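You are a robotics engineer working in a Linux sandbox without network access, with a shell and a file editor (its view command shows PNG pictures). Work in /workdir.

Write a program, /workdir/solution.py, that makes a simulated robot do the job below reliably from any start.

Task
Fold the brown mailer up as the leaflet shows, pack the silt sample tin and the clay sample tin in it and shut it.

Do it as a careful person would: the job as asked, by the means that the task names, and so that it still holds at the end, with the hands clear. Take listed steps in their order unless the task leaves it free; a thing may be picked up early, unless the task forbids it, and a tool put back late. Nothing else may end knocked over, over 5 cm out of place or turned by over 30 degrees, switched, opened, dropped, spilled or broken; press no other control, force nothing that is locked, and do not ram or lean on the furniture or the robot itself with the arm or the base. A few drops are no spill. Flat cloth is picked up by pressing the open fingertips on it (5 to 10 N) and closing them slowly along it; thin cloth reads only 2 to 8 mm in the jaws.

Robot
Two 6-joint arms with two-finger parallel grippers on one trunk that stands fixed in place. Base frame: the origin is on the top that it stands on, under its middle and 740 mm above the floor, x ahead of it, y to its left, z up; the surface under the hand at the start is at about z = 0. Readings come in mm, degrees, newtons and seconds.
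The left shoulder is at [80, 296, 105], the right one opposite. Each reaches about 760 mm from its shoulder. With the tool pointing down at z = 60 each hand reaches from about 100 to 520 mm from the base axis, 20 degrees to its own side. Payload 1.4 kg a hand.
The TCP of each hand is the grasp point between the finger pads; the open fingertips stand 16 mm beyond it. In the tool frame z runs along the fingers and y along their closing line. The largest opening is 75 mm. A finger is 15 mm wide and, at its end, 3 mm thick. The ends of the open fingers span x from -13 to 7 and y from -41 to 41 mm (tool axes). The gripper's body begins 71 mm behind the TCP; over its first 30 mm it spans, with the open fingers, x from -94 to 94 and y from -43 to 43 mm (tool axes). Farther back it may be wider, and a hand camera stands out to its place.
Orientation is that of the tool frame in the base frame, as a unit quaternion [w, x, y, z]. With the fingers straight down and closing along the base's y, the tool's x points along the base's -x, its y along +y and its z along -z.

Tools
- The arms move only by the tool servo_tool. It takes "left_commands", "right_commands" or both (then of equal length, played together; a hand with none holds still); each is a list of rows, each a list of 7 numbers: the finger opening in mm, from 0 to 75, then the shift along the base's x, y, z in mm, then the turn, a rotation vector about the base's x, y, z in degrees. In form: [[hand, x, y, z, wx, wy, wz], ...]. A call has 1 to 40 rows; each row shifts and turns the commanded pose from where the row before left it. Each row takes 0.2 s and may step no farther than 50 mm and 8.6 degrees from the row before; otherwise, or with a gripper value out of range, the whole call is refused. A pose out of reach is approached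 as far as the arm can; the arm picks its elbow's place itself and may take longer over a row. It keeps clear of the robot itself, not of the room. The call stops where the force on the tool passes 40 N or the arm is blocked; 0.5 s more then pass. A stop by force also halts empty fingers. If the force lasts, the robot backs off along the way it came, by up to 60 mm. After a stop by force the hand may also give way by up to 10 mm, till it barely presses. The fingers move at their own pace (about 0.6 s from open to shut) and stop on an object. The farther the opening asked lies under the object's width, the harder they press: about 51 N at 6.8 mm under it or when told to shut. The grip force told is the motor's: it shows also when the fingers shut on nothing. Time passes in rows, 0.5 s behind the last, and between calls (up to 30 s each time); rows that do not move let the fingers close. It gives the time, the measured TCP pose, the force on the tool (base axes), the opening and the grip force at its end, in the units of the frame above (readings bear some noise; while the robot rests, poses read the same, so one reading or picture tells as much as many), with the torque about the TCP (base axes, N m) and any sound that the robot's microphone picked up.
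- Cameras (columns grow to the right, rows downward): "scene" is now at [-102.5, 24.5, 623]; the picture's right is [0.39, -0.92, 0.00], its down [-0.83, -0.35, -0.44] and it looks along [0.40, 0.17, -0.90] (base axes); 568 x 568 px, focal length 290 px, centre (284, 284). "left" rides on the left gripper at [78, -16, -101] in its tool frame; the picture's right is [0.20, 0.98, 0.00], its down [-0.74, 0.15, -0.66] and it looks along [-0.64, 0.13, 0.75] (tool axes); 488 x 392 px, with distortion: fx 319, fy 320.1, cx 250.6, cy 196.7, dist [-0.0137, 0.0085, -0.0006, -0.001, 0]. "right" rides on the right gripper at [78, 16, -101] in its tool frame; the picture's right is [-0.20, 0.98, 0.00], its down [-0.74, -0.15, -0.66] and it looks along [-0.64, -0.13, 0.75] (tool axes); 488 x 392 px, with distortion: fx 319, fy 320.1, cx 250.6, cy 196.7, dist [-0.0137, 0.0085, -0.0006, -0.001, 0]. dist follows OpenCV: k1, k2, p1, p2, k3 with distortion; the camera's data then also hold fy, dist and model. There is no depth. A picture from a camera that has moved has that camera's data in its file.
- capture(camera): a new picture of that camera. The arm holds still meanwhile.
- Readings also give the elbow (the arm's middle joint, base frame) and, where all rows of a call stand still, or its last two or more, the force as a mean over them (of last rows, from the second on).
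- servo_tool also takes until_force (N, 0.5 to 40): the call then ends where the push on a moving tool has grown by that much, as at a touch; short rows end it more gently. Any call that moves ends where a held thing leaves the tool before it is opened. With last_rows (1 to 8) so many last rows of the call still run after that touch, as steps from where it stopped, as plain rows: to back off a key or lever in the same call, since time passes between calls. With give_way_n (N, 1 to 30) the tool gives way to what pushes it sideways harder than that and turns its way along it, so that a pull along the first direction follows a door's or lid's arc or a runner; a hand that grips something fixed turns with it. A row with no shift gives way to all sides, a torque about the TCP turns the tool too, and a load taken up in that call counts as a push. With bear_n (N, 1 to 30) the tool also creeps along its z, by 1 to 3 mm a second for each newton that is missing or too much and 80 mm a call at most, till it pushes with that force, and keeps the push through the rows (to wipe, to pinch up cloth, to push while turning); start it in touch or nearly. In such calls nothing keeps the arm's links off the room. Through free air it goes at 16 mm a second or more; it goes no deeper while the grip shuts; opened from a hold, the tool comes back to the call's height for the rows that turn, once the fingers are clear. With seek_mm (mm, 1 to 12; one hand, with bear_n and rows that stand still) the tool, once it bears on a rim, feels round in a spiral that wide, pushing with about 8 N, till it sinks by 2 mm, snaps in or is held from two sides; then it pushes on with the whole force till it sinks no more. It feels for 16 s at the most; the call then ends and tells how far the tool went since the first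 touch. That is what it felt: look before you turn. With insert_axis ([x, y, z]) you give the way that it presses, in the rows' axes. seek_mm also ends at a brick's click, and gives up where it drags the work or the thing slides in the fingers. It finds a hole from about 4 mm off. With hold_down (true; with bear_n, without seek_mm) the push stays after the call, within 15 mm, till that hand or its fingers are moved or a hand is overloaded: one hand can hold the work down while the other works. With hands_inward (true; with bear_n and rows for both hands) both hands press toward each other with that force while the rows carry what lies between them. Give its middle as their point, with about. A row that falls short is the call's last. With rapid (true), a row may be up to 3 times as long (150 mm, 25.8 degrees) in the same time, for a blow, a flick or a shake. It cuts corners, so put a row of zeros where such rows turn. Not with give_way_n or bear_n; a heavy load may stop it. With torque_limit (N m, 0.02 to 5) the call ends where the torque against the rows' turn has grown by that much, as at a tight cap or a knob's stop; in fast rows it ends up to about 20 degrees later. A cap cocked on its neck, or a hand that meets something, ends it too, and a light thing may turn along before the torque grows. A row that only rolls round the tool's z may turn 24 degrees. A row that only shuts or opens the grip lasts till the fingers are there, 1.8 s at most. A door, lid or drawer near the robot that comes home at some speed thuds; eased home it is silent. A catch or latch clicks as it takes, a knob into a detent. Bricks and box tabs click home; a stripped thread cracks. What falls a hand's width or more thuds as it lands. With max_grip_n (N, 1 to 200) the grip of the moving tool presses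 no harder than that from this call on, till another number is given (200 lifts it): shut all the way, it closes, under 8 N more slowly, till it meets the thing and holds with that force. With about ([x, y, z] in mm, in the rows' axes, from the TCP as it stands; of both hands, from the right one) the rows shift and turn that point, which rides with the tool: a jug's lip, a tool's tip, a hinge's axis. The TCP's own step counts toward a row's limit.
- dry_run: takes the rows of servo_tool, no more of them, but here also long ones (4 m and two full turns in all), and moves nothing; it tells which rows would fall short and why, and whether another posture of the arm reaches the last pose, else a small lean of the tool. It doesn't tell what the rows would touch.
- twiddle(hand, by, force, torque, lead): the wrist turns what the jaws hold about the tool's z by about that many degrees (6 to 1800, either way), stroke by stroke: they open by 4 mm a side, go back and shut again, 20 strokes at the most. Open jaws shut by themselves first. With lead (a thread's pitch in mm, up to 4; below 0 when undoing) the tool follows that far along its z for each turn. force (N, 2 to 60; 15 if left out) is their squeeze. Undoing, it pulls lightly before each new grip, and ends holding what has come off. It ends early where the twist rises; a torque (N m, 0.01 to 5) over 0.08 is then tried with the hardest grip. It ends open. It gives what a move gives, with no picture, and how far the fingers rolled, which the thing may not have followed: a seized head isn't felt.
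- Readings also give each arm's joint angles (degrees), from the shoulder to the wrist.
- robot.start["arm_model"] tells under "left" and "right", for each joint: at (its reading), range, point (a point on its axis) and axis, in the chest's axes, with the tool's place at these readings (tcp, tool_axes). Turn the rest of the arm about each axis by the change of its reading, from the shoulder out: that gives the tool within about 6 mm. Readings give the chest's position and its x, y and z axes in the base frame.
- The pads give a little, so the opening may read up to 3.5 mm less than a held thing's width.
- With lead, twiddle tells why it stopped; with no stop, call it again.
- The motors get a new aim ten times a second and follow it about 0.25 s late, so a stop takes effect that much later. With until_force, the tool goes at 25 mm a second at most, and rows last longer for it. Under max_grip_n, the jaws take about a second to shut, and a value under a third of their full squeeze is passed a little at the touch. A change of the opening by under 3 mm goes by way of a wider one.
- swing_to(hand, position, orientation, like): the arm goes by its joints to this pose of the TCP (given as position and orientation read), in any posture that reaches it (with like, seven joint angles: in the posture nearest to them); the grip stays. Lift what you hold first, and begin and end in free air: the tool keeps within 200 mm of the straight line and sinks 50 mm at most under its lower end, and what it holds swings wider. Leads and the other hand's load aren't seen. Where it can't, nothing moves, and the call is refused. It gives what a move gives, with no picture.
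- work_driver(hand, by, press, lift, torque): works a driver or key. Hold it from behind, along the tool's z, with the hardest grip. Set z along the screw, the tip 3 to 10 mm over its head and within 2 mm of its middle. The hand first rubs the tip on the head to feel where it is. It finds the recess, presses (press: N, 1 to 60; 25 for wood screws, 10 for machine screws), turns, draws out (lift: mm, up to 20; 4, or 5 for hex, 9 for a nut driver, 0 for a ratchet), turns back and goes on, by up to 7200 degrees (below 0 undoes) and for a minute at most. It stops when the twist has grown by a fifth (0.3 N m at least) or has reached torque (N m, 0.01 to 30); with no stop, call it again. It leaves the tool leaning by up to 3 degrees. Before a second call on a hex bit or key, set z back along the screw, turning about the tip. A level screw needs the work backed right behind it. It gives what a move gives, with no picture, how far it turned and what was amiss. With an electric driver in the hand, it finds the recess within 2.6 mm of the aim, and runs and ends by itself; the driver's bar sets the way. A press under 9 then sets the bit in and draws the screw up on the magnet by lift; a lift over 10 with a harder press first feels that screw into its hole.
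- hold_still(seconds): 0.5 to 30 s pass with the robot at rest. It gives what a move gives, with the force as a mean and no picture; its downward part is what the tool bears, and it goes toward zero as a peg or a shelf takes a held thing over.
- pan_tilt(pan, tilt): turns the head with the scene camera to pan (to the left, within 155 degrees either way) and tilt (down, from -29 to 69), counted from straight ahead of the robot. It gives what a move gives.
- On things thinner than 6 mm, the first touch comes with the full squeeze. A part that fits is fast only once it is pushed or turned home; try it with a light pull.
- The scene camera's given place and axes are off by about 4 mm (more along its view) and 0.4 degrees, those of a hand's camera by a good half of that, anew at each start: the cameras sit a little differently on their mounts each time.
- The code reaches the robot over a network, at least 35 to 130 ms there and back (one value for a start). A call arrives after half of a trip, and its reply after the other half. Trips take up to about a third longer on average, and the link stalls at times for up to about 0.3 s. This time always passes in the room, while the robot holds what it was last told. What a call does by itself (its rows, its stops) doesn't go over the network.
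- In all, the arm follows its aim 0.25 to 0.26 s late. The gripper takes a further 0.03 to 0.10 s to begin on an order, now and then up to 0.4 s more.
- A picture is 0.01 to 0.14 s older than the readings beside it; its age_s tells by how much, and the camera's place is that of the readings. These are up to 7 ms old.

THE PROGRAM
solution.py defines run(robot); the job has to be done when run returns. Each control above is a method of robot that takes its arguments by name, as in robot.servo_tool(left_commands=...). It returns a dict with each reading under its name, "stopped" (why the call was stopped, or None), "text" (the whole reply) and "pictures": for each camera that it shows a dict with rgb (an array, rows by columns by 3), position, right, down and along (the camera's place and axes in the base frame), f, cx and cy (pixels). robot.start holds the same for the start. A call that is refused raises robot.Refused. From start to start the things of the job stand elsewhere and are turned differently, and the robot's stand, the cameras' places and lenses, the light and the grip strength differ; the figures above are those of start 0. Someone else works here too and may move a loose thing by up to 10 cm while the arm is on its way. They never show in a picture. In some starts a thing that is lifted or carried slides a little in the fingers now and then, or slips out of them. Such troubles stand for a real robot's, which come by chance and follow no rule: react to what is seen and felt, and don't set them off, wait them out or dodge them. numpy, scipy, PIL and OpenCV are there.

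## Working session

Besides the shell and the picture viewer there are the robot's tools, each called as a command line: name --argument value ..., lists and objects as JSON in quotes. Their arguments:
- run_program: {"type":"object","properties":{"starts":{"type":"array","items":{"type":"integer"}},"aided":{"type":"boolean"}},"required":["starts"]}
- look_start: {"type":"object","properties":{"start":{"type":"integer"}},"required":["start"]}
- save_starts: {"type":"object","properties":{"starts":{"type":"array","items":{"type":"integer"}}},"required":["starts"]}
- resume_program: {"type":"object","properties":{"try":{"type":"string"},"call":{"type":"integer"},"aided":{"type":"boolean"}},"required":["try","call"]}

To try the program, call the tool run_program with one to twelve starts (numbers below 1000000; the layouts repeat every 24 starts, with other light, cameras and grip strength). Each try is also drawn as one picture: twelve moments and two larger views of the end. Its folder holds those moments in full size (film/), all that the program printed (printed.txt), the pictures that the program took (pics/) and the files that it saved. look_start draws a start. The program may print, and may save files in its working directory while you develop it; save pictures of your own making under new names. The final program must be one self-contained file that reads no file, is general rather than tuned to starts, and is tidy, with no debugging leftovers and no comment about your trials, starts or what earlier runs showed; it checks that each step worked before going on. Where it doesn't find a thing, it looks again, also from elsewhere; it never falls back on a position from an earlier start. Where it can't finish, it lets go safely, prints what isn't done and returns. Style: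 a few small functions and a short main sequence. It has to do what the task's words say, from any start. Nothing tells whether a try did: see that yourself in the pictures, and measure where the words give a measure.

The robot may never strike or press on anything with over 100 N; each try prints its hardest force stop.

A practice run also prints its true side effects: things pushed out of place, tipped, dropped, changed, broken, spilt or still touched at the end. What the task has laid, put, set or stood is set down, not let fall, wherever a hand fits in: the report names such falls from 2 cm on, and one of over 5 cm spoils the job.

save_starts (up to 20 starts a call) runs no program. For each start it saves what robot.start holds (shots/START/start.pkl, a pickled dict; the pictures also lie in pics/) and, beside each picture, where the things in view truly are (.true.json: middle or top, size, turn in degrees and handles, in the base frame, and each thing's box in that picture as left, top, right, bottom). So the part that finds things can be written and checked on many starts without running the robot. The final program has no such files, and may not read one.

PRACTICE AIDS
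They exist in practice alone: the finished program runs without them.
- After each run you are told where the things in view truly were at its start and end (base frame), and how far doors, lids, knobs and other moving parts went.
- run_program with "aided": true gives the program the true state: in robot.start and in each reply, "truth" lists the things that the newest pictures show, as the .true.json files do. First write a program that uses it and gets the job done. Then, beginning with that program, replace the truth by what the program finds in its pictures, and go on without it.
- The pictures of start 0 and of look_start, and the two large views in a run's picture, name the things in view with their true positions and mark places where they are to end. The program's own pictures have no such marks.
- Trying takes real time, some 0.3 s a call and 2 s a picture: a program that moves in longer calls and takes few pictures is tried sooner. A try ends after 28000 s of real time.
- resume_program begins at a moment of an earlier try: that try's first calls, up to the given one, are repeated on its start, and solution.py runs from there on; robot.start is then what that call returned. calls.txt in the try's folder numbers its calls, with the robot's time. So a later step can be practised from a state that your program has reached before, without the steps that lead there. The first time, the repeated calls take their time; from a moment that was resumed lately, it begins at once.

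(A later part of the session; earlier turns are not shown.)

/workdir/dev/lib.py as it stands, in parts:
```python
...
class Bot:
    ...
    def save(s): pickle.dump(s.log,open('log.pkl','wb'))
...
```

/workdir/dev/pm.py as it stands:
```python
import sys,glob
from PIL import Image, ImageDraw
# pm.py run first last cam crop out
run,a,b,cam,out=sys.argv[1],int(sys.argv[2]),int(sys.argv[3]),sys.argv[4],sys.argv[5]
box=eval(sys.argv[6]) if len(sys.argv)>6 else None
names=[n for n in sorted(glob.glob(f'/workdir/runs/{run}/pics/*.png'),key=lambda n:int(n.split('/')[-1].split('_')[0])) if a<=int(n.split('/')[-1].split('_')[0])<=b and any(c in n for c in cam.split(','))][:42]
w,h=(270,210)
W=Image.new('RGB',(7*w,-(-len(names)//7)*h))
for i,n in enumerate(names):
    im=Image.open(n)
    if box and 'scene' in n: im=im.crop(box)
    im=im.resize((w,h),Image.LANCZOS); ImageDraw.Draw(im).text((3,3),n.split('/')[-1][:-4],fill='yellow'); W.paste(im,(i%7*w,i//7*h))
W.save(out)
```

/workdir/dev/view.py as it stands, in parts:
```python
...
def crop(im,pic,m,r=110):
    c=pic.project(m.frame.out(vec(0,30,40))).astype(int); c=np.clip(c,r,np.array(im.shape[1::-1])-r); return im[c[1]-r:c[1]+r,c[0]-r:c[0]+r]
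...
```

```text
truly, at the start (base frame, mm): brown mailer middle [131.0, 134.0, 2.0], turned -110.0 degrees; silt sample tin middle [282.0, 462.0, 12.0], turned 90.0 degrees; brown mailer inside top [135.0, 132.0, 3.0], turned -110.0 degrees; clay sample tin middle [148.0, -184.0, 12.0], turned -1.0 degrees; brown mailer left inner wall middle [192.0, 300.0, 2.0], turned to 0.0 degrees (shut 90.0, open 0.0); brown mailer left wall top middle [181.0, 272.0, 2.0], turned to 0.0 degrees (shut 90.0, open 0.0); brown mailer left front ear middle [93.0, 263.0, 2.0], turned to -0.0 degrees (shut 90.0, open 0.0); brown mailer left outer wall middle [171.0, 243.0, 2.0], turned to -0.0 degrees (shut 90.0, open 0.0); brown mailer right lid wing middle [250.0, -13.0, 2.0], turned to 0.0 degrees (shut 90.0, open 0.0); brown mailer left back ear middle [243.0, 208.0, 2.0], turned to 0.0 degrees (shut 90.0, open 0.0); brown mailer tuck flap middle [354.0, 52.0, 2.0], turned to -0.0 degrees (shut 90.0, open 0.0); brown mailer right back ear middle [169.0, 4.0, 2.0], turned to 0.0 degrees (shut 90.0, open 0.0); brown mailer front wall middle [55.0, 162.0, 2.0], turned to 0.0 degrees (shut 90.0, open 0.0); brown mailer lid middle [282.0, 78.0, 2.0], turned to -0.0 degrees (shut 90.0, open 0.0); brown mailer left lid wing middle [317.0, 169.0, 2.0], turned to 0.0 degrees (shut 90.0, open 0.0); brown mailer right inner wall middle [70.0, -33.0, 2.0], turned to 0.0 degrees (shut 90.0, open 0.0)
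truly, at the end (base frame, mm): silt sample tin middle [214.0, -73.0, 15.0], turned 76.0 degrees; brown mailer right wall top middle [215.0, -133.0, 57.0], turned to 80.7 degrees (shut 90.0, open 0.0); mailer leaflet middle [498.0, 212.0, 133.0], turned -92.0 degrees; brown mailer right outer wall middle [215.0, -136.0, 29.0], turned to 89.6 degrees (shut 90.0, open 0.0); brown mailer right inner wall middle [215.0, -129.0, 31.0], turned to 98.4 degrees (shut 90.0, open 0.0); brown mailer lid middle [221.0, -48.0, 54.0], turned to 91.1 degrees (shut 90.0, open 0.0); brown mailer left wall top middle [226.0, 37.0, 57.0], turned to 82.8 degrees (shut 90.0, open 0.0); brown mailer left inner wall middle [226.0, 34.0, 30.0], turned to 96.4 degrees (shut 90.0, open 0.0); brown mailer front wall middle [166.0, -44.0, 29.0], turned to 89.0 degrees (shut 90.0, open 0.0)
truly, parts that move: brown mailer left inner wall turns from 90 (shut) to 0 (open) degrees: 0 at the start, 0 to 106.4 on the way, 96.4 at the end; brown mailer left wall top turns from 90 (shut) to 0 (open) degrees: 0 at the start, -1 to 85.9 on the way, 82.8 at the end; brown mailer left front ear turns from 90 (shut) to 0 (open) degrees: -0 at the start, -39.3 to 91.3 on the way, 89.5 at the end; brown mailer left outer wall turns from 90 (shut) to 0 (open) degrees: -0 at the start, -0.1 to 90.5 on the way, 89.5 at the end; brown mailer right lid wing turns from 90 (shut) to 0 (open) degrees: 0 at the start, -33.3 to 160.5 on the way, 95.2 at the end; brown mailer left back ear turns from 90 (shut) to 0 (open) degrees: 0 at the start, -33.4 to 150.4 on the way, 89.5 at the end; brown mailer tuck flap turns from 90 (shut) to 0 (open) degrees: -0 at the start, -0 to 115.7 on the way, 88.4 at the end; brown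 mailer right back ear turns from 90 (shut) to 0 (open) degrees: 0 at the start, -33.4 to 144.9 on the way, 89.4 at the end
The mailer is folded, packed and shut.

start 223: the program ran to its end; ended at 1240 s after 633 calls; force stops 0; side effects: none; picture: runs/103_start223/film.png
truly, at the start (base frame, mm): brown mailer middle [148.0, 104.0, 2.0], turned -87.0 degrees; silt sample tin middle [97.0, 475.0, 12.0], turned 119.0 degrees; brown mailer inside top [152.0, 104.0, 3.0], turned -87.0 degrees; clay sample tin middle [288.0, -111.0, 12.0], turned -25.0 degrees; brown mailer left lid wing middle [305.0, 209.0, 2.0], turned to 0.0 degrees (shut 90.0, open 0.0); brown mailer tuck flap middle [385.0, 117.0, 2.0], turned to -0.0 degrees (shut 90.0, open 0.0); brown mailer left back ear middle [222.0, 217.0, 2.0], turned to 0.0 degrees (shut 90.0, open 0.0); mailer leaflet middle [511.0, 92.0, 133.0], turned -92.0 degrees; brown mailer lid middle [309.0, 113.0, 2.0], turned to -0.0 degrees (shut 90.0, open 0.0); brown mailer back wall middle [230.0, 108.0, 2.0], turned to -0.0 degrees (shut 90.0, open 0.0); brown mailer left inner wall middle [139.0, 281.0, 2.0], turned to 0.0 degrees (shut 90.0, open 0.0); brown mailer left wall top middle [140.0, 251.0, 2.0], turned to 0.0 degrees (shut 90.0, open 0.0); brown mailer left outer wall middle [142.0, 220.0, 2.0], turned to -0.0 degrees (shut 90.0, open 0.0); brown mailer right lid wing middle [315.0, 16.0, 2.0], turned to 0.0 degrees (shut 90.0, open 0.0); brown mailer right inner wall middle [157.0, -73.0, 2.0], turned to 0.0 degrees (shut 90.0, open 0.0); brown mailer right back ear middle [234.0, 0.0, 2.0], turned to 0.0 degrees (shut 90.0, open 0.0)
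truly, at the end (base frame, mm): silt sample tin middle [213.0, -73.0, 15.0], turned -93.0 degrees; brown mailer right wall top middle [211.0, -131.0, 57.0], turned to 81.4 degrees (shut 90.0, open 0.0); brown mailer right outer wall middle [211.0, -134.0, 29.0], turned to 89.6 degrees (shut 90.0, open 0.0); brown mailer right inner wall middle [211.0, -127.0, 31.0], turned to 97.8 degrees (shut 90.0, open 0.0); brown mailer lid middle [216.0, -46.0, 54.0], turned to 91.1 degrees (shut 90.0, open 0.0); brown mailer left wall top middle [222.0, 39.0, 57.0], turned to 82.3 degrees (shut 90.0, open 0.0); mailer leaflet middle [511.0, 92.0, 133.0], turned -92.0 degrees; brown mailer left inner wall middle [221.0, 35.0, 30.0], turned to 96.9 degrees (shut 90.0, open 0.0); brown mailer front wall middle [162.0, -43.0, 29.0], turned to 89.0 degrees (shut 90.0, open 0.0)
truly, parts that move: brown mailer left lid wing turns from 90 (shut) to 0 (open) degrees: 0 at the start, 0 to 162.4 on the way, 96.5 at the end; brown mailer tuck flap turns from 90 (shut) to 0 (open) degrees: -0 at the start, -0 to 113.2 on the way, 88.4 at the end; brown mailer left back ear turns from 90 (shut) to 0 (open) degrees: 0 at the start, -54.8 to 160.7 on the way, 89.5 at the end; brown mailer lid turns from 90 (shut) to 0 (open) degrees: -0 at the start, -4.3 to 91.1 on the way, 91.1 at the end; brown mailer back wall turns from 90 (shut) to 0 (open) degrees: -0 at the start, -0 to 155.1 on the way, 91.4 at the end; brown mailer left inner wall turns from 90 (shut) to 0 (open) degrees: 0 at the start, 0 to 106.2 on the way, 96.9 at the end; brown mailer left wall top turns from 90 (shut) to 0 (open) degrees: 0 at the start, -0.9 to 85.5 on the way, 82.3 at the end; brown mailer left outer wall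 turns from 90 (shut) to 0 (open) degrees: -0 at the start, -0.1 to 90.7 on the way, 89.5 at the end
The mailer is folded, packed and shut.

start 224: the program ran to its end; ended at 1371 s after 743 calls; force stops 0; side effects: none; picture: runs/103_start224/film.png
truly, at the start (base frame, mm): brown mailer middle [150.0, 152.0, 2.0], turned 84.0 degrees; silt sample tin middle [86.0, -136.0, 12.0], turned 38.0 degrees; brown mailer inside top [147.0, 152.0, 3.0], turned 84.0 degrees; clay sample tin middle [164.0, 529.0, 12.0], turned 160.0 degrees; brown mailer right front ear middle [242.0, 251.0, 2.0], turned to -0.0 degrees (shut 90.0, open 0.0); brown mailer front wall middle [231.0, 143.0, 2.0], turned to 0.0 degrees (shut 90.0, open 0.0); brown mailer right inner wall middle [170.0, 328.0, 2.0], turned to 0.0 degrees (shut 90.0, open 0.0); brown mailer right wall top middle [167.0, 298.0, 2.0], turned to 0.0 degrees (shut 90.0, open 0.0); brown mailer right outer wall middle [163.0, 267.0, 2.0], turned to -0.0 degrees (shut 90.0, open 0.0); brown mailer right back ear middle [83.0, 269.0, 2.0], turned to 0.0 degrees (shut 90.0, open 0.0); brown mailer left front ear middle [218.0, 35.0, 2.0], turned to -0.0 degrees (shut 90.0, open 0.0); brown mailer back wall middle [69.0, 161.0, 2.0], turned to -0.0 degrees (shut 90.0, open 0.0); brown mailer left outer wall middle [138.0, 37.0, 2.0], turned to -0.0 degrees (shut 90.0, open 0.0); brown mailer left inner wall middle [131.0, -24.0, 2.0], turned to 0.0 degrees (shut 90.0, open 0.0); brown mailer left wall top middle [134.0, 6.0, 2.0], turned to 0.0 degrees (shut 90.0, open 0.0); brown mailer right lid wing middle [0.0, 266.0, 2.0], turned to 0.0 degrees (shut 90.0, open 0.0)
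truly, at the end (base frame, mm): clay sample tin middle [205.0, -76.0, 15.0], turned 116.0 degrees; brown mailer right wall top middle [204.0, -130.0, 57.0], turned to 84.8 degrees (shut 90.0, open 0.0); brown mailer right inner wall middle [205.0, -126.0, 30.0], turned to 94.4 degrees (shut 90.0, open 0.0); brown mailer lid middle [210.0, -45.0, 54.0], turned to 91.1 degrees (shut 90.0, open 0.0); brown mailer left wall top middle [214.0, 40.0, 57.0], turned to 81.4 degrees (shut 90.0, open 0.0); brown mailer left outer wall middle [215.0, 44.0, 29.0], turned to 89.6 degrees (shut 90.0, open 0.0); brown mailer left inner wall middle [214.0, 37.0, 31.0], turned to 97.8 degrees (shut 90.0, open 0.0); brown mailer front wall middle [155.0, -41.0, 29.0], turned to 89.0 degrees (shut 90.0, open 0.0)
truly, parts that move: brown mailer right front ear turns from 90 (shut) to 0 (open) degrees: -0 at the start, -71.3 to 94.9 on the way, 89.5 at the end; brown mailer front wall turns from 90 (shut) to 0 (open) degrees: 0 at the start, -0.2 to 158.7 on the way, 89 at the end; brown mailer right inner wall turns from 90 (shut) to 0 (open) degrees: 0 at the start, 0 to 101.4 on the way, 94.4 at the end; brown mailer right wall top turns from 90 (shut) to 0 (open) degrees: 0 at the start, -0.1 to 97.5 on the way, 84.8 at the end; brown mailer right outer wall turns from 90 (shut) to 0 (open) degrees: -0 at the start, -0.3 to 90.5 on the way, 89.5 at the end; brown mailer right back ear turns from 90 (shut) to 0 (open) degrees: 0 at the start, -32.8 to 146.3 on the way, 89.4 at the end; brown mailer left front ear turns from 90 (shut) to 0 (open) degrees: -0 at the start, -71.3 to 160 on the way, 89.5 at the end; brown mailer back wall turns from 90 (shut) to 0 (open) degrees: -0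 at the start, -0 to 149.3 on the way, 91.4 at the end
The mailer is folded, packed and shut.

start 225: the program ran to its end; ended at 1437 s after 732 calls; force stops 0; side effects: none; picture: runs/103_start225/film.png
truly, at the start (base frame, mm): brown mailer middle [153.0, 145.0, 2.0], turned 99.0 degrees; silt sample tin middle [54.0, -87.0, 12.0], turned -30.0 degrees; brown mailer inside top [149.0, 145.0, 3.0], turned 99.0 degrees; clay sample tin middle [170.0, 471.0, 12.0], turned 89.0 degrees; brown mailer right front ear middle [215.0, 265.0, 2.0], turned to -0.0 degrees (shut 90.0, open 0.0); brown mailer front wall middle [234.0, 158.0, 2.0], turned to 0.0 degrees (shut 90.0, open 0.0); brown mailer right outer wall middle [135.0, 260.0, 2.0], turned to -0.0 degrees (shut 90.0, open 0.0); brown mailer right wall top middle [130.0, 291.0, 2.0], turned to 0.0 degrees (shut 90.0, open 0.0); brown mailer right inner wall middle [125.0, 320.0, 2.0], turned to 0.0 degrees (shut 90.0, open 0.0); brown mailer left front ear middle [250.0, 51.0, 2.0], turned to -0.0 degrees (shut 90.0, open 0.0); brown mailer left inner wall middle [181.0, -29.0, 2.0], turned to 0.0 degrees (shut 90.0, open 0.0); brown mailer right back ear middle [57.0, 240.0, 2.0], turned to 0.0 degrees (shut 90.0, open 0.0); brown mailer left outer wall middle [172.0, 31.0, 2.0], turned to -0.0 degrees (shut 90.0, open 0.0); brown mailer back wall middle [73.0, 133.0, 2.0], turned to -0.0 degrees (shut 90.0, open 0.0); brown mailer left wall top middle [177.0, 0.0, 2.0], turned to 0.0 degrees (shut 90.0, open 0.0); brown mailer left back ear middle [91.0, 26.0, 2.0], turned to 0.0 degrees (shut 90.0, open 0.0)
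truly, at the end (base frame, mm): clay sample tin middle [201.0, -77.0, 15.0], turned 44.0 degrees; brown mailer right wall top middle [200.0, -131.0, 57.0], turned to 82.9 degrees (shut 90.0, open 0.0); brown mailer right outer wall middle [200.0, -134.0, 29.0], turned to 89.5 degrees (shut 90.0, open 0.0); brown mailer right inner wall middle [201.0, -127.0, 30.0], turned to 96.3 degrees (shut 90.0, open 0.0); brown mailer back wall middle [260.0, -50.0, 29.0], turned to 91.4 degrees (shut 90.0, open 0.0); brown mailer lid middle [207.0, -46.0, 54.0], turned to 91.1 degrees (shut 90.0, open 0.0); brown mailer left wall top middle [212.0, 39.0, 57.0], turned to 80.8 degrees (shut 90.0, open 0.0); brown mailer left outer wall middle [213.0, 42.0, 29.0], turned to 89.6 degrees (shut 90.0, open 0.0); brown mailer left inner wall middle [212.0, 35.0, 31.0], turned to 98.3 degrees (shut 90.0, open 0.0); brown mailer front wall middle [152.0, -42.0, 29.0], turned to 89.0 degrees (shut 90.0, open 0.0)
truly, parts that move: brown mailer right front ear turns from 90 (shut) to 0 (open) degrees: -0 at the start, -58.5 to 93.1 on the way, 89.5 at the end; brown mailer front wall turns from 90 (shut) to 0 (open) degrees: 0 at the start, -0.2 to 154.7 on the way, 89 at the end; brown mailer right outer wall turns from 90 (shut) to 0 (open) degrees: -0 at the start, -0 to 90.5 on the way, 89.5 at the end; brown mailer right wall top turns from 90 (shut) to 0 (open) degrees: 0 at the start, -0.1 to 87.8 on the way, 82.9 at the end; brown mailer right inner wall turns from 90 (shut) to 0 (open) degrees: 0 at the start, 0 to 108.1 on the way, 96.3 at the end; brown mailer left front ear turns from 90 (shut) to 0 (open) degrees: -0 at the start, -58.5 to 162.4 on the way, 89.5 at the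 end; brown mailer left inner wall turns from 90 (shut) to 0 (open) degrees: 0 at the start, 0 to 110 on the way, 98.3 at the end; brown mailer right back ear turns from 90 (shut) to 0 (open) degrees: 0 at the start, -46.3 to 148.4 on the way, 89.5 at the end
The mailer is folded, packed and shut.

start 226: the program ran to its end; ended at 1171 s after 640 calls; force stops 0; side effects: none; picture: runs/103_start226/film.png
truly, at the start (base frame, mm): brown mailer middle [148.0, -116.0, 2.0], turned -81.0 degrees; silt sample tin middle [187.0, 193.0, 12.0], turned -29.0 degrees; brown mailer inside top [152.0, -115.0, 3.0], turned -81.0 degrees; clay sample tin middle [168.0, -466.0, 12.0], turned -169.0 degrees; mailer leaflet middle [516.0, -262.0, 133.0], turned -100.0 degrees; brown mailer right lid wing middle [324.0, -186.0, 2.0], turned to 0.0 degrees (shut 90.0, open 0.0); brown mailer right back ear middle [244.0, -210.0, 2.0], turned to 0.0 degrees (shut 90.0, open 0.0); brown mailer tuck flap middle [383.0, -79.0, 2.0], turned to -0.0 degrees (shut 90.0, open 0.0); brown mailer right inner wall middle [176.0, -291.0, 2.0], turned to 0.0 degrees (shut 90.0, open 0.0); brown mailer lid middle [308.0, -91.0, 2.0], turned to -0.0 degrees (shut 90.0, open 0.0); brown mailer right wall top middle [171.0, -261.0, 2.0], turned to 0.0 degrees (shut 90.0, open 0.0); brown mailer right outer wall middle [166.0, -230.0, 2.0], turned to -0.0 degrees (shut 90.0, open 0.0); brown mailer back wall middle [229.0, -103.0, 2.0], turned to -0.0 degrees (shut 90.0, open 0.0); brown mailer left lid wing middle [293.0, 5.0, 2.0], turned to 0.0 degrees (shut 90.0, open 0.0); brown mailer right front ear middle [86.0, -236.0, 2.0], turned to -0.0 degrees (shut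 90.0, open 0.0); brown mailer left back ear middle [210.0, 4.0, 2.0], turned to 0.0 degrees (shut 90.0, open 0.0)
truly, at the end (base frame, mm): silt sample tin middle [212.0, -68.0, 15.0], turned -22.0 degrees; brown mailer right wall top middle [211.0, -126.0, 57.0], turned to 81.1 degrees (shut 90.0, open 0.0); mailer leaflet middle [516.0, -262.0, 133.0], turned -100.0 degrees; brown mailer right inner wall middle [211.0, -122.0, 31.0], turned to 98.0 degrees (shut 90.0, open 0.0); brown mailer left wall top middle [221.0, 44.0, 57.0], turned to 80.5 degrees (shut 90.0, open 0.0); brown mailer lid middle [216.0, -41.0, 54.0], turned to 91.1 degrees (shut 90.0, open 0.0); brown mailer left outer wall middle [221.0, 47.0, 29.0], turned to 89.6 degrees (shut 90.0, open 0.0); brown mailer left inner wall middle [221.0, 40.0, 31.0], turned to 98.7 degrees (shut 90.0, open 0.0); brown mailer front wall middle [162.0, -38.0, 29.0], turned to 89.0 degrees (shut 90.0, open 0.0)
truly, parts that move: brown mailer right lid wing turns from 90 (shut) to 0 (open) degrees: 0 at the start, -34.5 to 168.7 on the way, 97 at the end; brown mailer right back ear turns from 90 (shut) to 0 (open) degrees: 0 at the start, -28.4 to 153.7 on the way, 89.4 at the end; brown mailer tuck flap turns from 90 (shut) to 0 (open) degrees: -0 at the start, -0 to 113 on the way, 88.4 at the end; brown mailer right inner wall turns from 90 (shut) to 0 (open) degrees: 0 at the start, 0 to 101.9 on the way, 98 at the end; brown mailer lid turns from 90 (shut) to 0 (open) degrees: -0 at the start, -3.2 to 91.1 on the way, 91.1 at the end; brown mailer right wall top turns from 90 (shut) to 0 (open) degrees: 0 at the start, 0 to 98.4 on the way, 81.1 at the end; brown mailer right outer wall turns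 from 90 (shut) to 0 (open) degrees: -0 at the start, -0 to 90.5 on the way, 89.6 at the end; brown mailer back wall turns from 90 (shut) to 0 (open) degrees: -0 at the start, -0 to 148.3 on the way, 91.4 at the end
The mailer is folded, packed and shut.

start 227: the program ran to its end; ended at 1242 s after 641 calls; force stops 0; side effects: none; picture: runs/103_start227/film.png
truly, at the start (base frame, mm): brown mailer middle [132.0, -129.0, 2.0], turned -105.0 degrees; silt sample tin middle [270.0, 89.0, 12.0], turned -100.0 degrees; brown mailer inside top [136.0, -130.0, 3.0], turned -105.0 degrees; clay sample tin middle [105.0, -484.0, 12.0], turned -59.0 degrees; brown mailer tuck flap middle [362.0, -189.0, 2.0], turned to -0.0 degrees (shut 90.0, open 0.0); brown mailer right lid wing middle [264.0, -264.0, 2.0], turned to 0.0 degrees (shut 90.0, open 0.0); brown mailer lid middle [288.0, -170.0, 2.0], turned to -0.0 degrees (shut 90.0, open 0.0); brown mailer right back ear middle [182.0, -254.0, 2.0], turned to 0.0 degrees (shut 90.0, open 0.0); brown mailer left lid wing middle [313.0, -76.0, 2.0], turned to 0.0 degrees (shut 90.0, open 0.0); brown mailer back wall middle [211.0, -150.0, 2.0], turned to -0.0 degrees (shut 90.0, open 0.0); mailer leaflet middle [498.0, -23.0, 133.0], turned -78.0 degrees; brown mailer left back ear middle [237.0, -44.0, 2.0], turned to 0.0 degrees (shut 90.0, open 0.0); brown mailer right outer wall middle [102.0, -241.0, 2.0], turned to -0.0 degrees (shut 90.0, open 0.0); brown mailer right wall top middle [95.0, -271.0, 2.0], turned to 0.0 degrees (shut 90.0, open 0.0); brown mailer right inner wall middle [87.0, -300.0, 2.0], turned to 0.0 degrees (shut 90.0, open 0.0); brown mailer left inner wall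 middle [177.0, 42.0, 2.0], turned to 0.0 degrees (shut 90.0, open 0.0)
truly, at the end (base frame, mm): silt sample tin middle [198.0, -71.0, 15.0], turned -33.0 degrees; brown mailer right wall top middle [197.0, -129.0, 57.0], turned to 82.4 degrees (shut 90.0, open 0.0); brown mailer right inner wall middle [198.0, -125.0, 30.0], turned to 96.8 degrees (shut 90.0, open 0.0); brown mailer left wall top middle [209.0, 41.0, 57.0], turned to 81.3 degrees (shut 90.0, open 0.0); brown mailer lid middle [203.0, -44.0, 54.0], turned to 91.1 degrees (shut 90.0, open 0.0); brown mailer left outer wall middle [209.0, 44.0, 29.0], turned to 89.6 degrees (shut 90.0, open 0.0); brown mailer left inner wall middle [208.0, 37.0, 31.0], turned to 97.9 degrees (shut 90.0, open 0.0); mailer leaflet middle [498.0, -23.0, 133.0], turned -78.0 degrees; brown mailer front wall middle [149.0, -41.0, 29.0], turned to 89.0 degrees (shut 90.0, open 0.0)
truly, parts that move: brown mailer tuck flap turns from 90 (shut) to 0 (open) degrees: -0 at the start, -0 to 126.6 on the way, 88.4 at the end; brown mailer right lid wing turns from 90 (shut) to 0 (open) degrees: 0 at the start, -34.7 to 162.2 on the way, 95.7 at the end; brown mailer lid turns from 90 (shut) to 0 (open) degrees: -0 at the start, -6.2 to 91.2 on the way, 91.1 at the end; brown mailer right back ear turns from 90 (shut) to 0 (open) degrees: 0 at the start, -59.8 to 153.5 on the way, 89.5 at the end; brown mailer left lid wing turns from 90 (shut) to 0 (open) degrees: 0 at the start, 0 to 162 on the way, 96.2 at the end; brown mailer back wall turns from 90 (shut) to 0 (open) degrees: -0 at the start, -0 to 156.6 on the way, 91.4 at the end; brown mailer left back ear turns from 90 (shut) to 0 (open) degrees: 0 at the start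, -59.8 to 159 on the way, 89.5 at the end; brown mailer right outer wall turns from 90 (shut) to 0 (open) degrees: -0 at the start, -0 to 90.6 on the way, 89.5 at the end
The mailer is folded, packed and shut.
```

```bash
cd /workdir; for r in 103_start220 103_start221; do grep -v "capture\|dry_run" runs/$r/calls.txt | grep -i "stop\|force\|refus" | head; done; ls runs/103_start220/pics | grep png | sort -n | tail -42 | tr '\n' ' '; ls runs/103_start221/pics | grep png | sort -n | tail -30 | tr '\n' ' '; python3 dev/pm.py 103_start220 640 740 scene,left,right /tmp/a.png;  python3 dev/pm.py 103_start221 330 440 scene,left,right /tmp/b.png "(130,120,440,400)"
```

```text
599_scene.png 602_scene.png 604_scene.png 610_scene.png 611_scene.png 614_scene.png 617_scene.png 624_scene.png 625_scene.png 628_scene.png 633_scene.png 653_scene.png 656_scene.png 663_scene.png 664_scene.png 667_scene.png 672_scene.png 688_scene.png 689_scene.png 692_left.png 699_scene.png 707_scene.png 708_scene.png 711_right.png 719_scene.png 723_scene.png 724_scene.png 728_right.png 736_scene.png 737_scene.png 738_scene.png 741_right.png 748_scene.png 751_scene.png 759_scene.png 760_scene.png 761_scene.png 762_scene.png 763_scene.png 764_scene.png 765_scene.png 766_scene.png 268_right.png 271_right.png 274_right.png 277_scene.png 278_scene.png 301_scene.png 304_scene.png 316_scene.png 329_scene.png 340_scene.png 350_scene.png 353_scene.png 356_scene.png 364_scene.png 367_scene.png 379_scene.png 390_scene.png 399_scene.png 411_scene.png 414_scene.png 417_scene.png 421_scene.png 424_scene.png 437_scene.png 448_scene.png 451_scene.png 455_scene.png 457_scene.png 459_scene.png 461_scene.png 
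```

View /tmp/a.png

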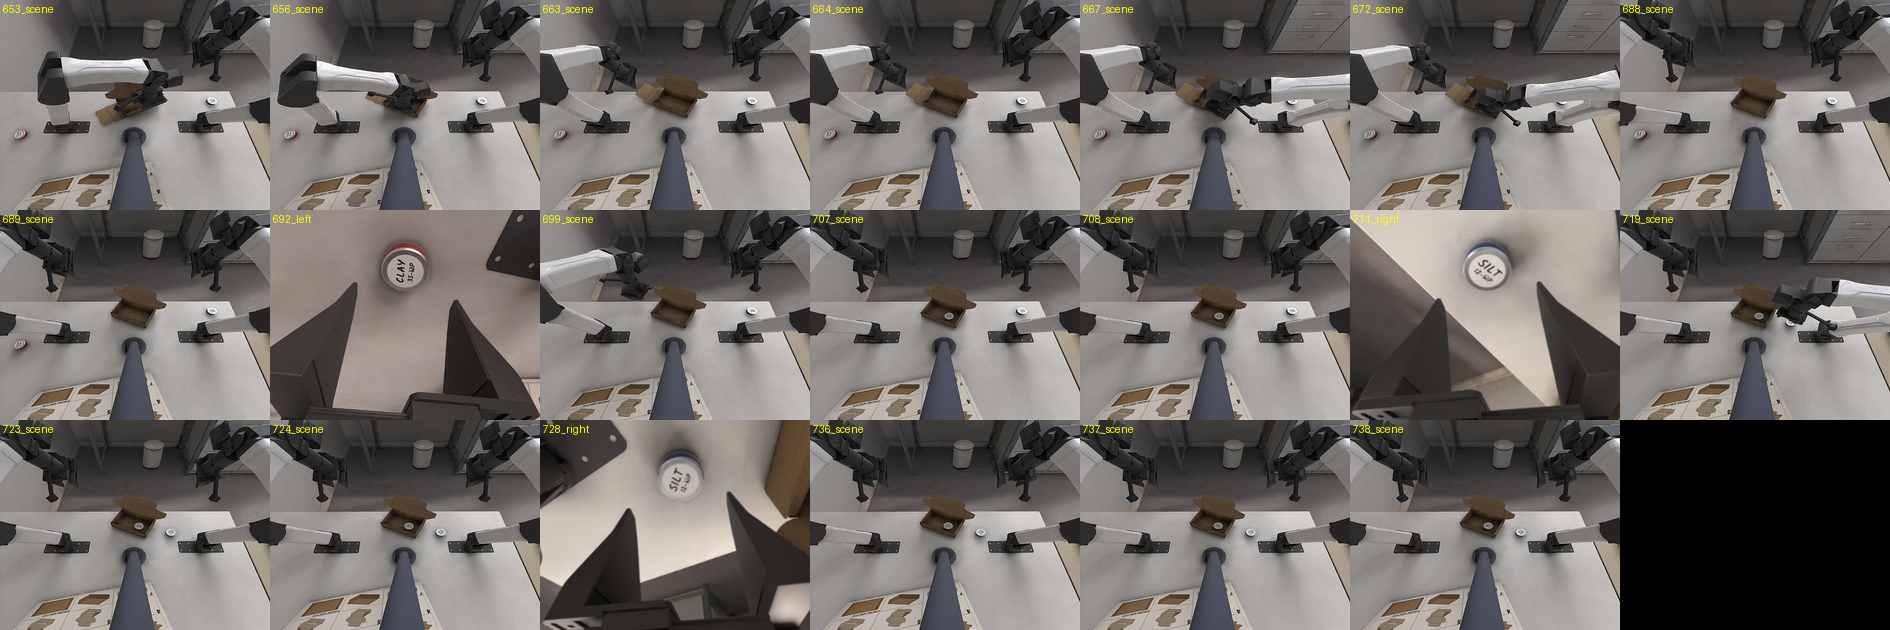

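View /tmp/b.png

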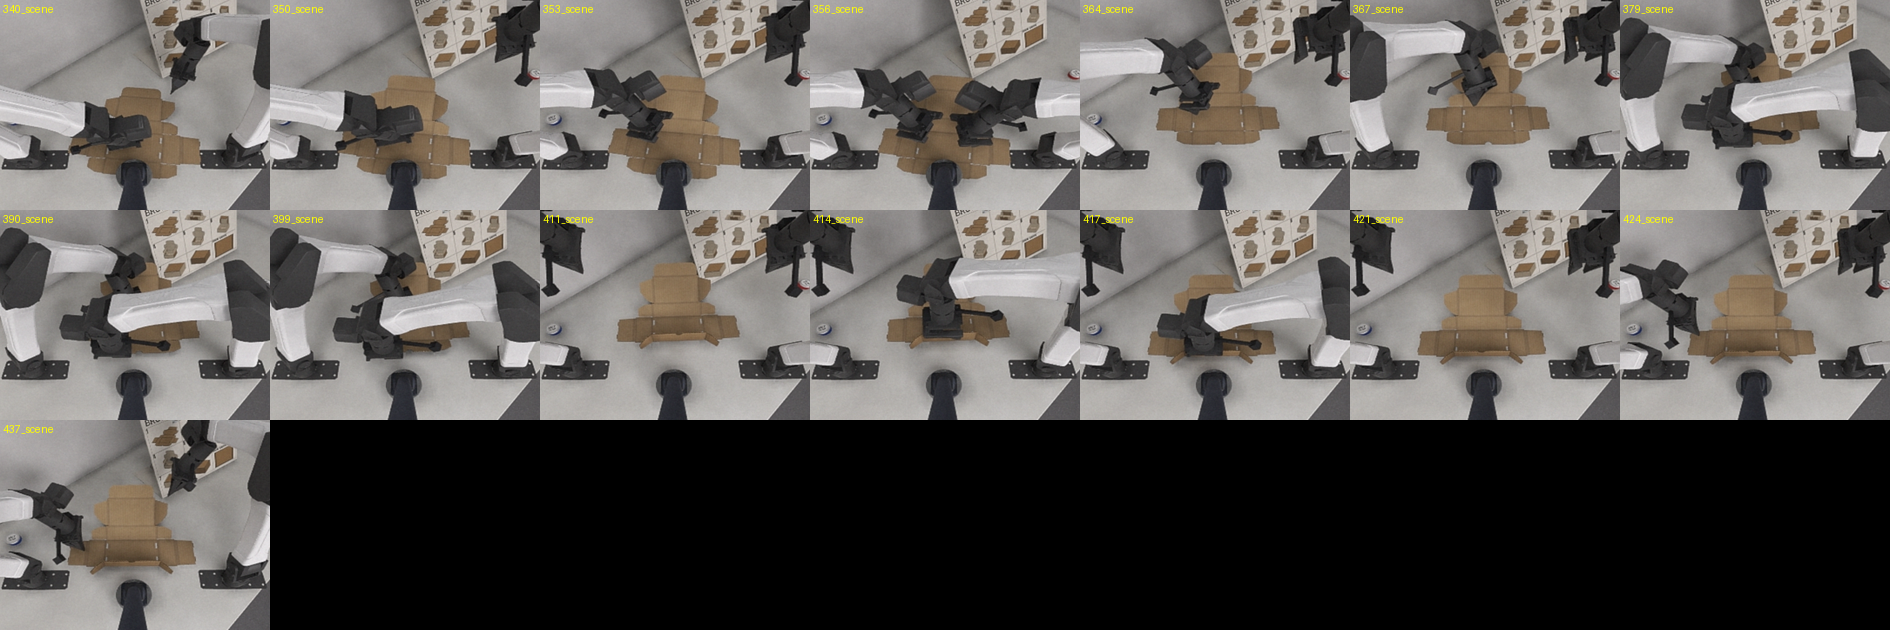

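```bash
cd /workdir; cat > dev/pm2.py <<'EOF'
import sys,glob
from PIL import Image, ImageDraw
items=[a.split(':') for a in sys.argv[2:]]
names=[(glob.glob(f'/workdir/runs/{r}/pics/{n}_*.png')[0]) for r,ns in items for n in ns.split(',')]
W=Image.new('RGB',(4*470,-(-len(names)//4)*400))
for i,n in enumerate(names):
    im=Image.open(n)
    if 'scene' in n: im=im.crop((130,130,450,402))
    im=im.resize((470,400),Image.LANCZOS); ImageDraw.Draw(im).text((3,3),n.split('/')[-1][:-4],fill='yellow'); W.paste(im,(i%4*470,i//4*400))
W.save(sys.argv[1])
EOF
python3 dev/pm2.py /tmp/a.png 103_start220:738,741,748,751,759,760 103_start221:437,448,451,455,457,461; tail -n 52 runs/103_start220/calls.txt | tr '\n' ';'; echo; tail -n 32 runs/103_start221/calls.txt | tr '\n' ';'; ls runs/103_start220 runs/103_start220/film
```

```text
683 1265.4 s servo_tool;684 1265.6 s dry_run;685 1270.3 s servo_tool;686 1271.2 s servo_tool;687 1271.2 s capture;688 1271.5 s dry_run;689 1275.0 s servo_tool;690 1275.7 s swing_to;691 1275.8 s capture;692 1276.1 s capture;693 1277.2 s swing_to;694 1277.5 s dry_run;695 1280.1 s servo_tool;696 1280.2 s capture;697 1280.3 s dry_run;698 1281.7 s servo_tool;699 1284.1 s servo_tool;700 1284.9 s swing_to;701 1285.1 s dry_run;702 1287.5 s servo_tool;703 1288.3 s swing_to;704 1288.4 s capture;705 1288.6 s capture;706 1288.9 s capture;707 1290.2 s dry_run;708 1293.1 s servo_tool;709 1293.2 s capture;710 1293.5 s dry_run;711 1294.5 s servo_tool;712 1296.5 s servo_tool;713 1298.9 s servo_tool;714 1299.5 s dry_run;715 1304.3 s servo_tool;716 1304.4 s capture;717 1304.7 s dry_run;718 1305.7 s servo_tool;719 1305.8 s capture;720 1308.9 s servo_tool;721 1310.3 s servo_tool;722 1311.9 s servo_tool;723 1314.9 s servo_tool;724 1317.3 s servo_tool;725 1317.4 s dry_run;726 1319.9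 s servo_tool;727 1320.0 s capture;728 1320.3 s capture;729 1320.6 s capture;730 1320.9 s capture;731 1321.1 s capture;732 1321.4 s capture;733 1321.7 s capture;734 1322.0 s capture;
402 634.8 s servo_tool;403 636.1 s servo_tool;404 636.9 s servo_tool;405 637.7 s servo_tool;406 638.5 s servo_tool;407 638.6 s dry_run;408 640.5 s servo_tool;409 640.5 s capture;410 649.3 s servo_tool;411 655.9 s servo_tool;412 658.5 s servo_tool;413 661.1 s servo_tool;414 661.2 s dry_run;415 663.0 s servo_tool;416 663.8 s swing_to;417 663.9 s dry_run;418 666.1 s servo_tool;419 666.9 s swing_to;420 667.0 s capture;421 667.5 s dry_run;422 670.3 s servo_tool;423 670.4 s capture;424 673.2 s servo_tool;425 673.3 s dry_run;426 676.1 s servo_tool;427 676.2 s capture;428 676.6 s dry_run;429 685.2 s capture;430 685.6 s dry_run;431 693.9 s capture;432 694.4 s dry_run;433 702.8 s capture;runs/103_start220:
calls.txt
film
film.png
pics
printed.txt
solution.py

runs/103_start220/film:
00_0s.png
01_496s.png
02_849s.png
03_959s.png
04_1049s.png
05_1091s.png
06_1216s.png
07_1276s.png
08_1304s.png
09_1320s.png
10_1321s.png
11_1322s.png
```

View /tmp/a.png

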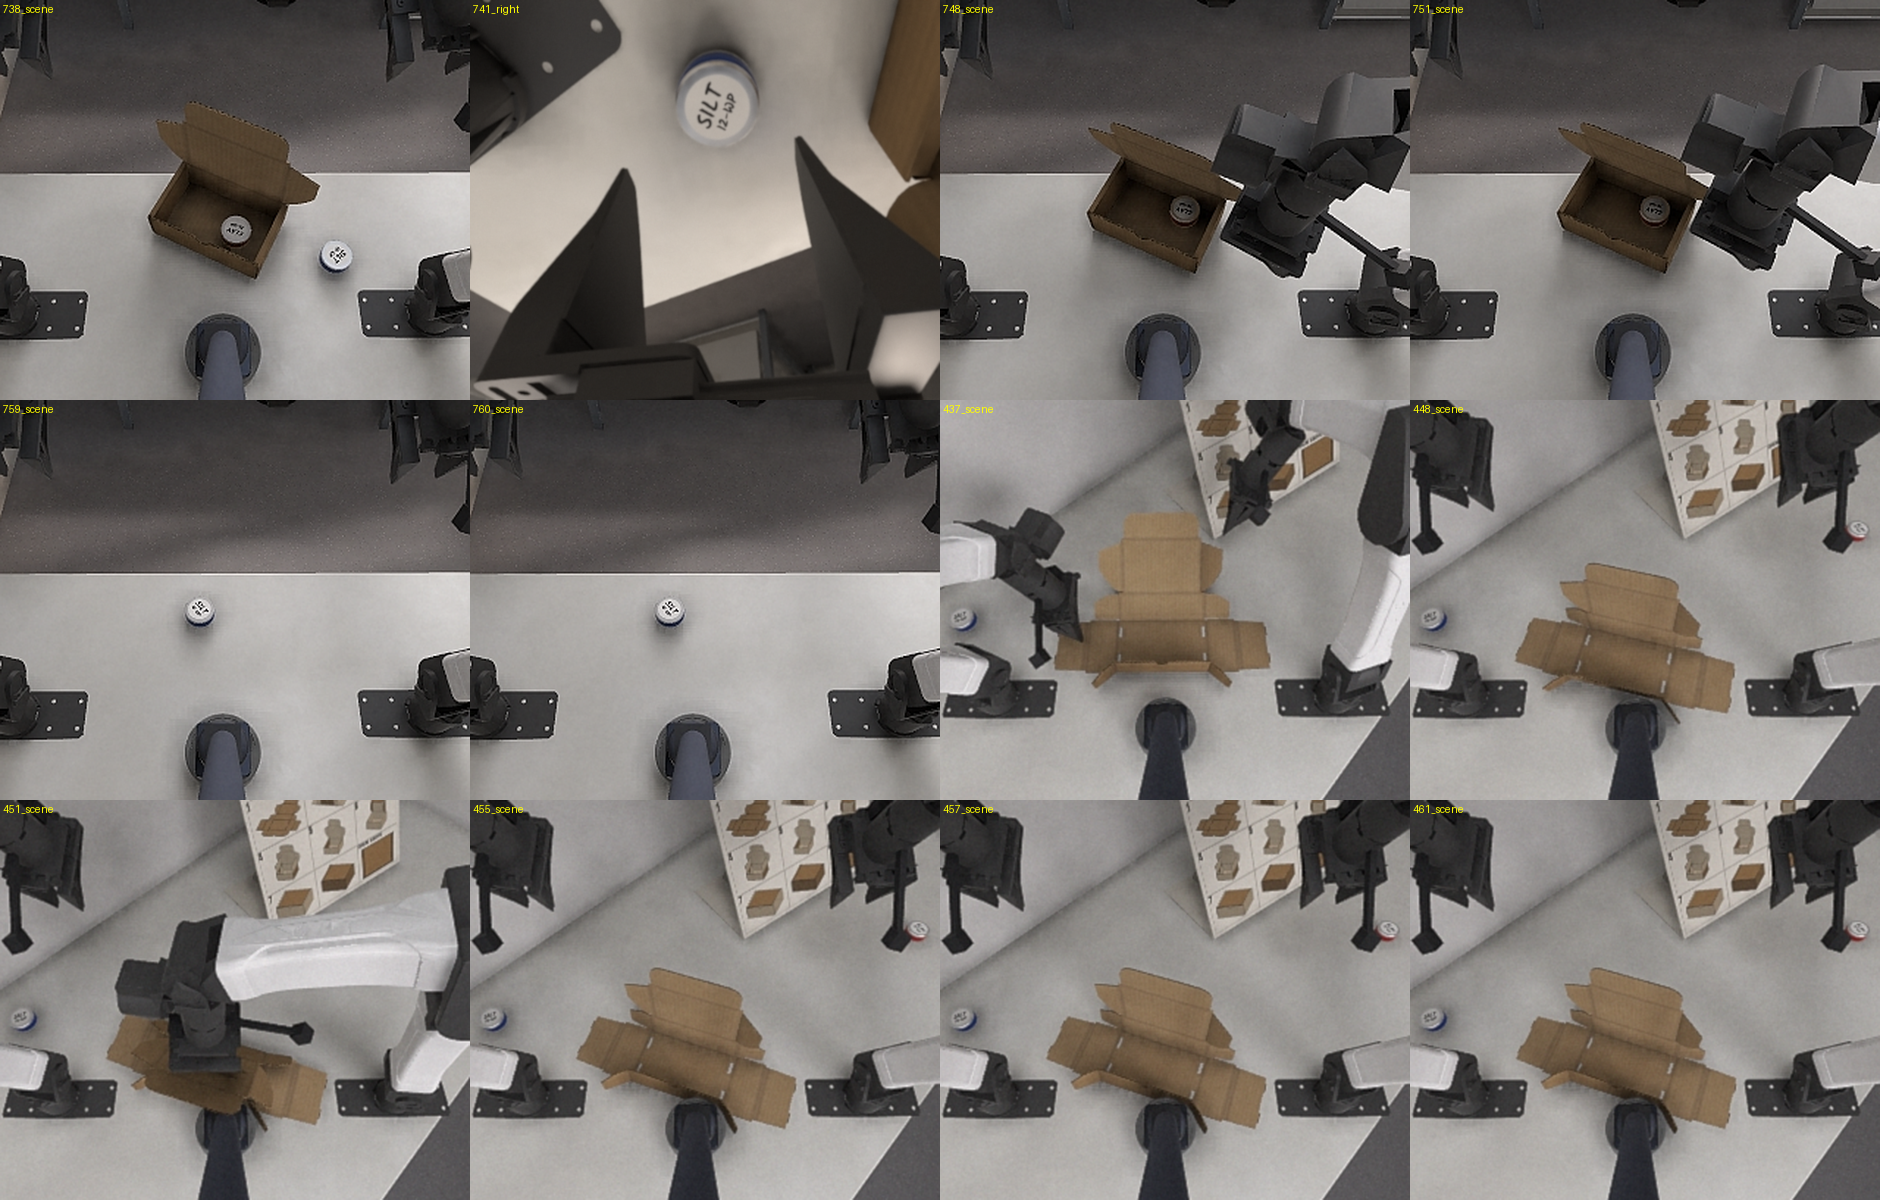

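```bash
cd /workdir/dev; cat lf3.py | head -30; grep -n "def search_angle" -A10 ../src/c_vision.py;  grep -n "def agreement" -A22 ../src/c_vision.py; cd ..; python3 dev/pm2.py /tmp/a.png 102_start192:560,570,578 103_start220:689,699,708,719,723; for s in 216 217 218 222 223 224 225 226 227 219; do echo -n "$s: "; ls runs/103_start$s/pics | grep png | sort -n | grep -B2 -A3 "left\|right" | tail -n 26 | tr '\n' ' ' | sed 's/.png//g; s/_scene/s/g'; echo; done
```

```text
from tabshow import *
import glob
def pic(run,n,cam='scene',hide=True):
    p=Picture(load(f'/workdir/runs/{run}/pics/{n}_{cam}.png'))
    if hide: p.hide(arms)
    return p
if __name__=='__main__':
  m=Mailer({'x':202,'y':-49,'yaw':-94})
  for n in sorted(glob.glob('/workdir/runs/102_start214/pics/*scene.png'))[-26::5]:
    f=find_leaflet([pic('102_start214',n.split('/')[-1][:3])],m); print(n[-13:],f and (f.out(vec(0,96,0)),bearing(f.R[:,0])))
  for n in ('609','621'): print(n,find_tins(pic('102_start202',n,'left',False)))
93:def search_angle(picture, mailer, name, angles):
94-    """The mailer with this panel at the angle that agrees best; a tie goes to the angle that was expected."""
95-    tried = [mailer.but({name: angle}) for angle in (mailer[name], *angles)]
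96-    return max(tried, key=lambda m: agreement(picture, m)[0] - .3 * abs(m[name] - mailer[name]))
97-
98-
99-@dataclass
100-class Edges:
101-    """Points of the blank's outline, and the places and directions in which a picture shows them."""
102-    points: np.ndarray
103-    panels: np.ndarray
64:def agreement(picture, mailer):
65-    """How many more pixels within the mailer's silhouette are brown than not, and how many are seen."""
66-    seen = covered(picture, mailer) * picture.clear
67-    return (seen * picture.brown).sum(), seen.sum()
68-
69-
70-def search_pose(picture, mailer, reach, turns, cell=3):
71-    """The mailer shifted by up to reach and turned by one of the turns so that it covers the brown best."""
72-    size, pad = 300 // cell, reach // cell
73-    steps = np.arange(-size - pad, size + pad + 1) * cell
74-    ground = mailer.frame.p * [1, 1, 0] + np.dstack([*np.meshgrid(steps, steps), np.full((len(steps),) * 2, CARD)])
75-    evidence = picture.sample(picture.brown * picture.clear, picture.project(ground))
76-    best = None
77-    for turn in turns:
78-        shadows = [picture.on_plane(picture.project(s), CARD) - mailer.frame.p
79-                   for s in mailer.but({'yaw': mailer['yaw'] + turn}).solids()]
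80-        inside = silhouette((2 * size + 1,) * 2, [s[..., :2] / cell + size for s in shadows])
81-        template = 1.7 * inside - .7 * cv2.dilate(inside, np.ones((15, 15)))
82-        _, score, _, (i, j) = cv2.minMaxLoc(cv2.matchTemplate(evidence, template, cv2.TM_CCORR))
83-        if best is None or score > best[0]:
84-            best = score, {'x': mailer['x'] + (i - pad) * cell, 'y': mailer['y'] + (j - pad) * cell,
85-                           'yaw': wrap(mailer['yaw'] + turn)}
86-    return mailer.but(best[1])
216: 175_right 178_right 184_right 187_right 190_right 194s 195s 217s -- 549s 550s 553_right 560s 568s 569s 572_left 580s 588s 589s -- 635s 638s 639_right 642s 649s 650_right 
217: 287_right 290_right 293_right 297_right 300_right 303s 304s 327s -- 666s 667s 670_right 677s 685s 686s 689_left 696s 704s 705s -- 751s 754s 755_right 758s 765s 766_right 
218: 212_right 215_right 219_right 222_right 225_right 228s 229s 251s -- 556s 557s 560_left 567s 575s 576s 579_right 586s 594s 595s -- 641s 644s 645_right 648s 655s 656_right 
222: 197_right 200_right 204_right 207_right 210_right 213s 214s 237s -- 555s 556s 559_right 566s 574s 575s 578_left 585s 593s 594s -- 637s 640s 641_right 644s 651s 652_right 
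223: 195_right 198_right 202s 203s 225s -- 557s 558s 561_right 568s 576s 577s 580_left 581s 582s 587_left 595s 603s 604s -- 647s 650s 651_right 654s 661s 662_right 
224: 326_right 329_right 332_right 335_right 338_right 342s 343s 366s -- 670s 671s 674_right 681s 689s 690s 693_left 700s 708s 709s -- 752s 755s 756_right 759s 766s 767_right 
225: 312_right 315_right 318_right 321_right 324s 325s 347s -- 654s 655s 658_right 665s 673s 674s 677_left 684s 692s 693s -- 736s 739s 740_right 743s 750s 753s 754_right 
226: 226_right 230_right 233_right 236_right 239_right 243s 244s 267s -- 569s 570s 573_left 580s 588s 589s 592_right 599s 607s 608s -- 651s 654s 655_right 658s 665s 666_right 
227: 200_right 204_right 208_right 211_right 215s 216s 238s -- 571s 572s 575_left 582s 590s 591s 594_right 601s 609s 610s -- 653s 656s 657_right 660s 667s 670s 671_right 
219: 511_right 514_right 517_right 520_right 523_right 526s 527s 550s -- 851s 852s 855_right 862s 870s 871s 874_left 881s 889s 890s -- 933s 936s 937_right 940s 947s 948_right 
```

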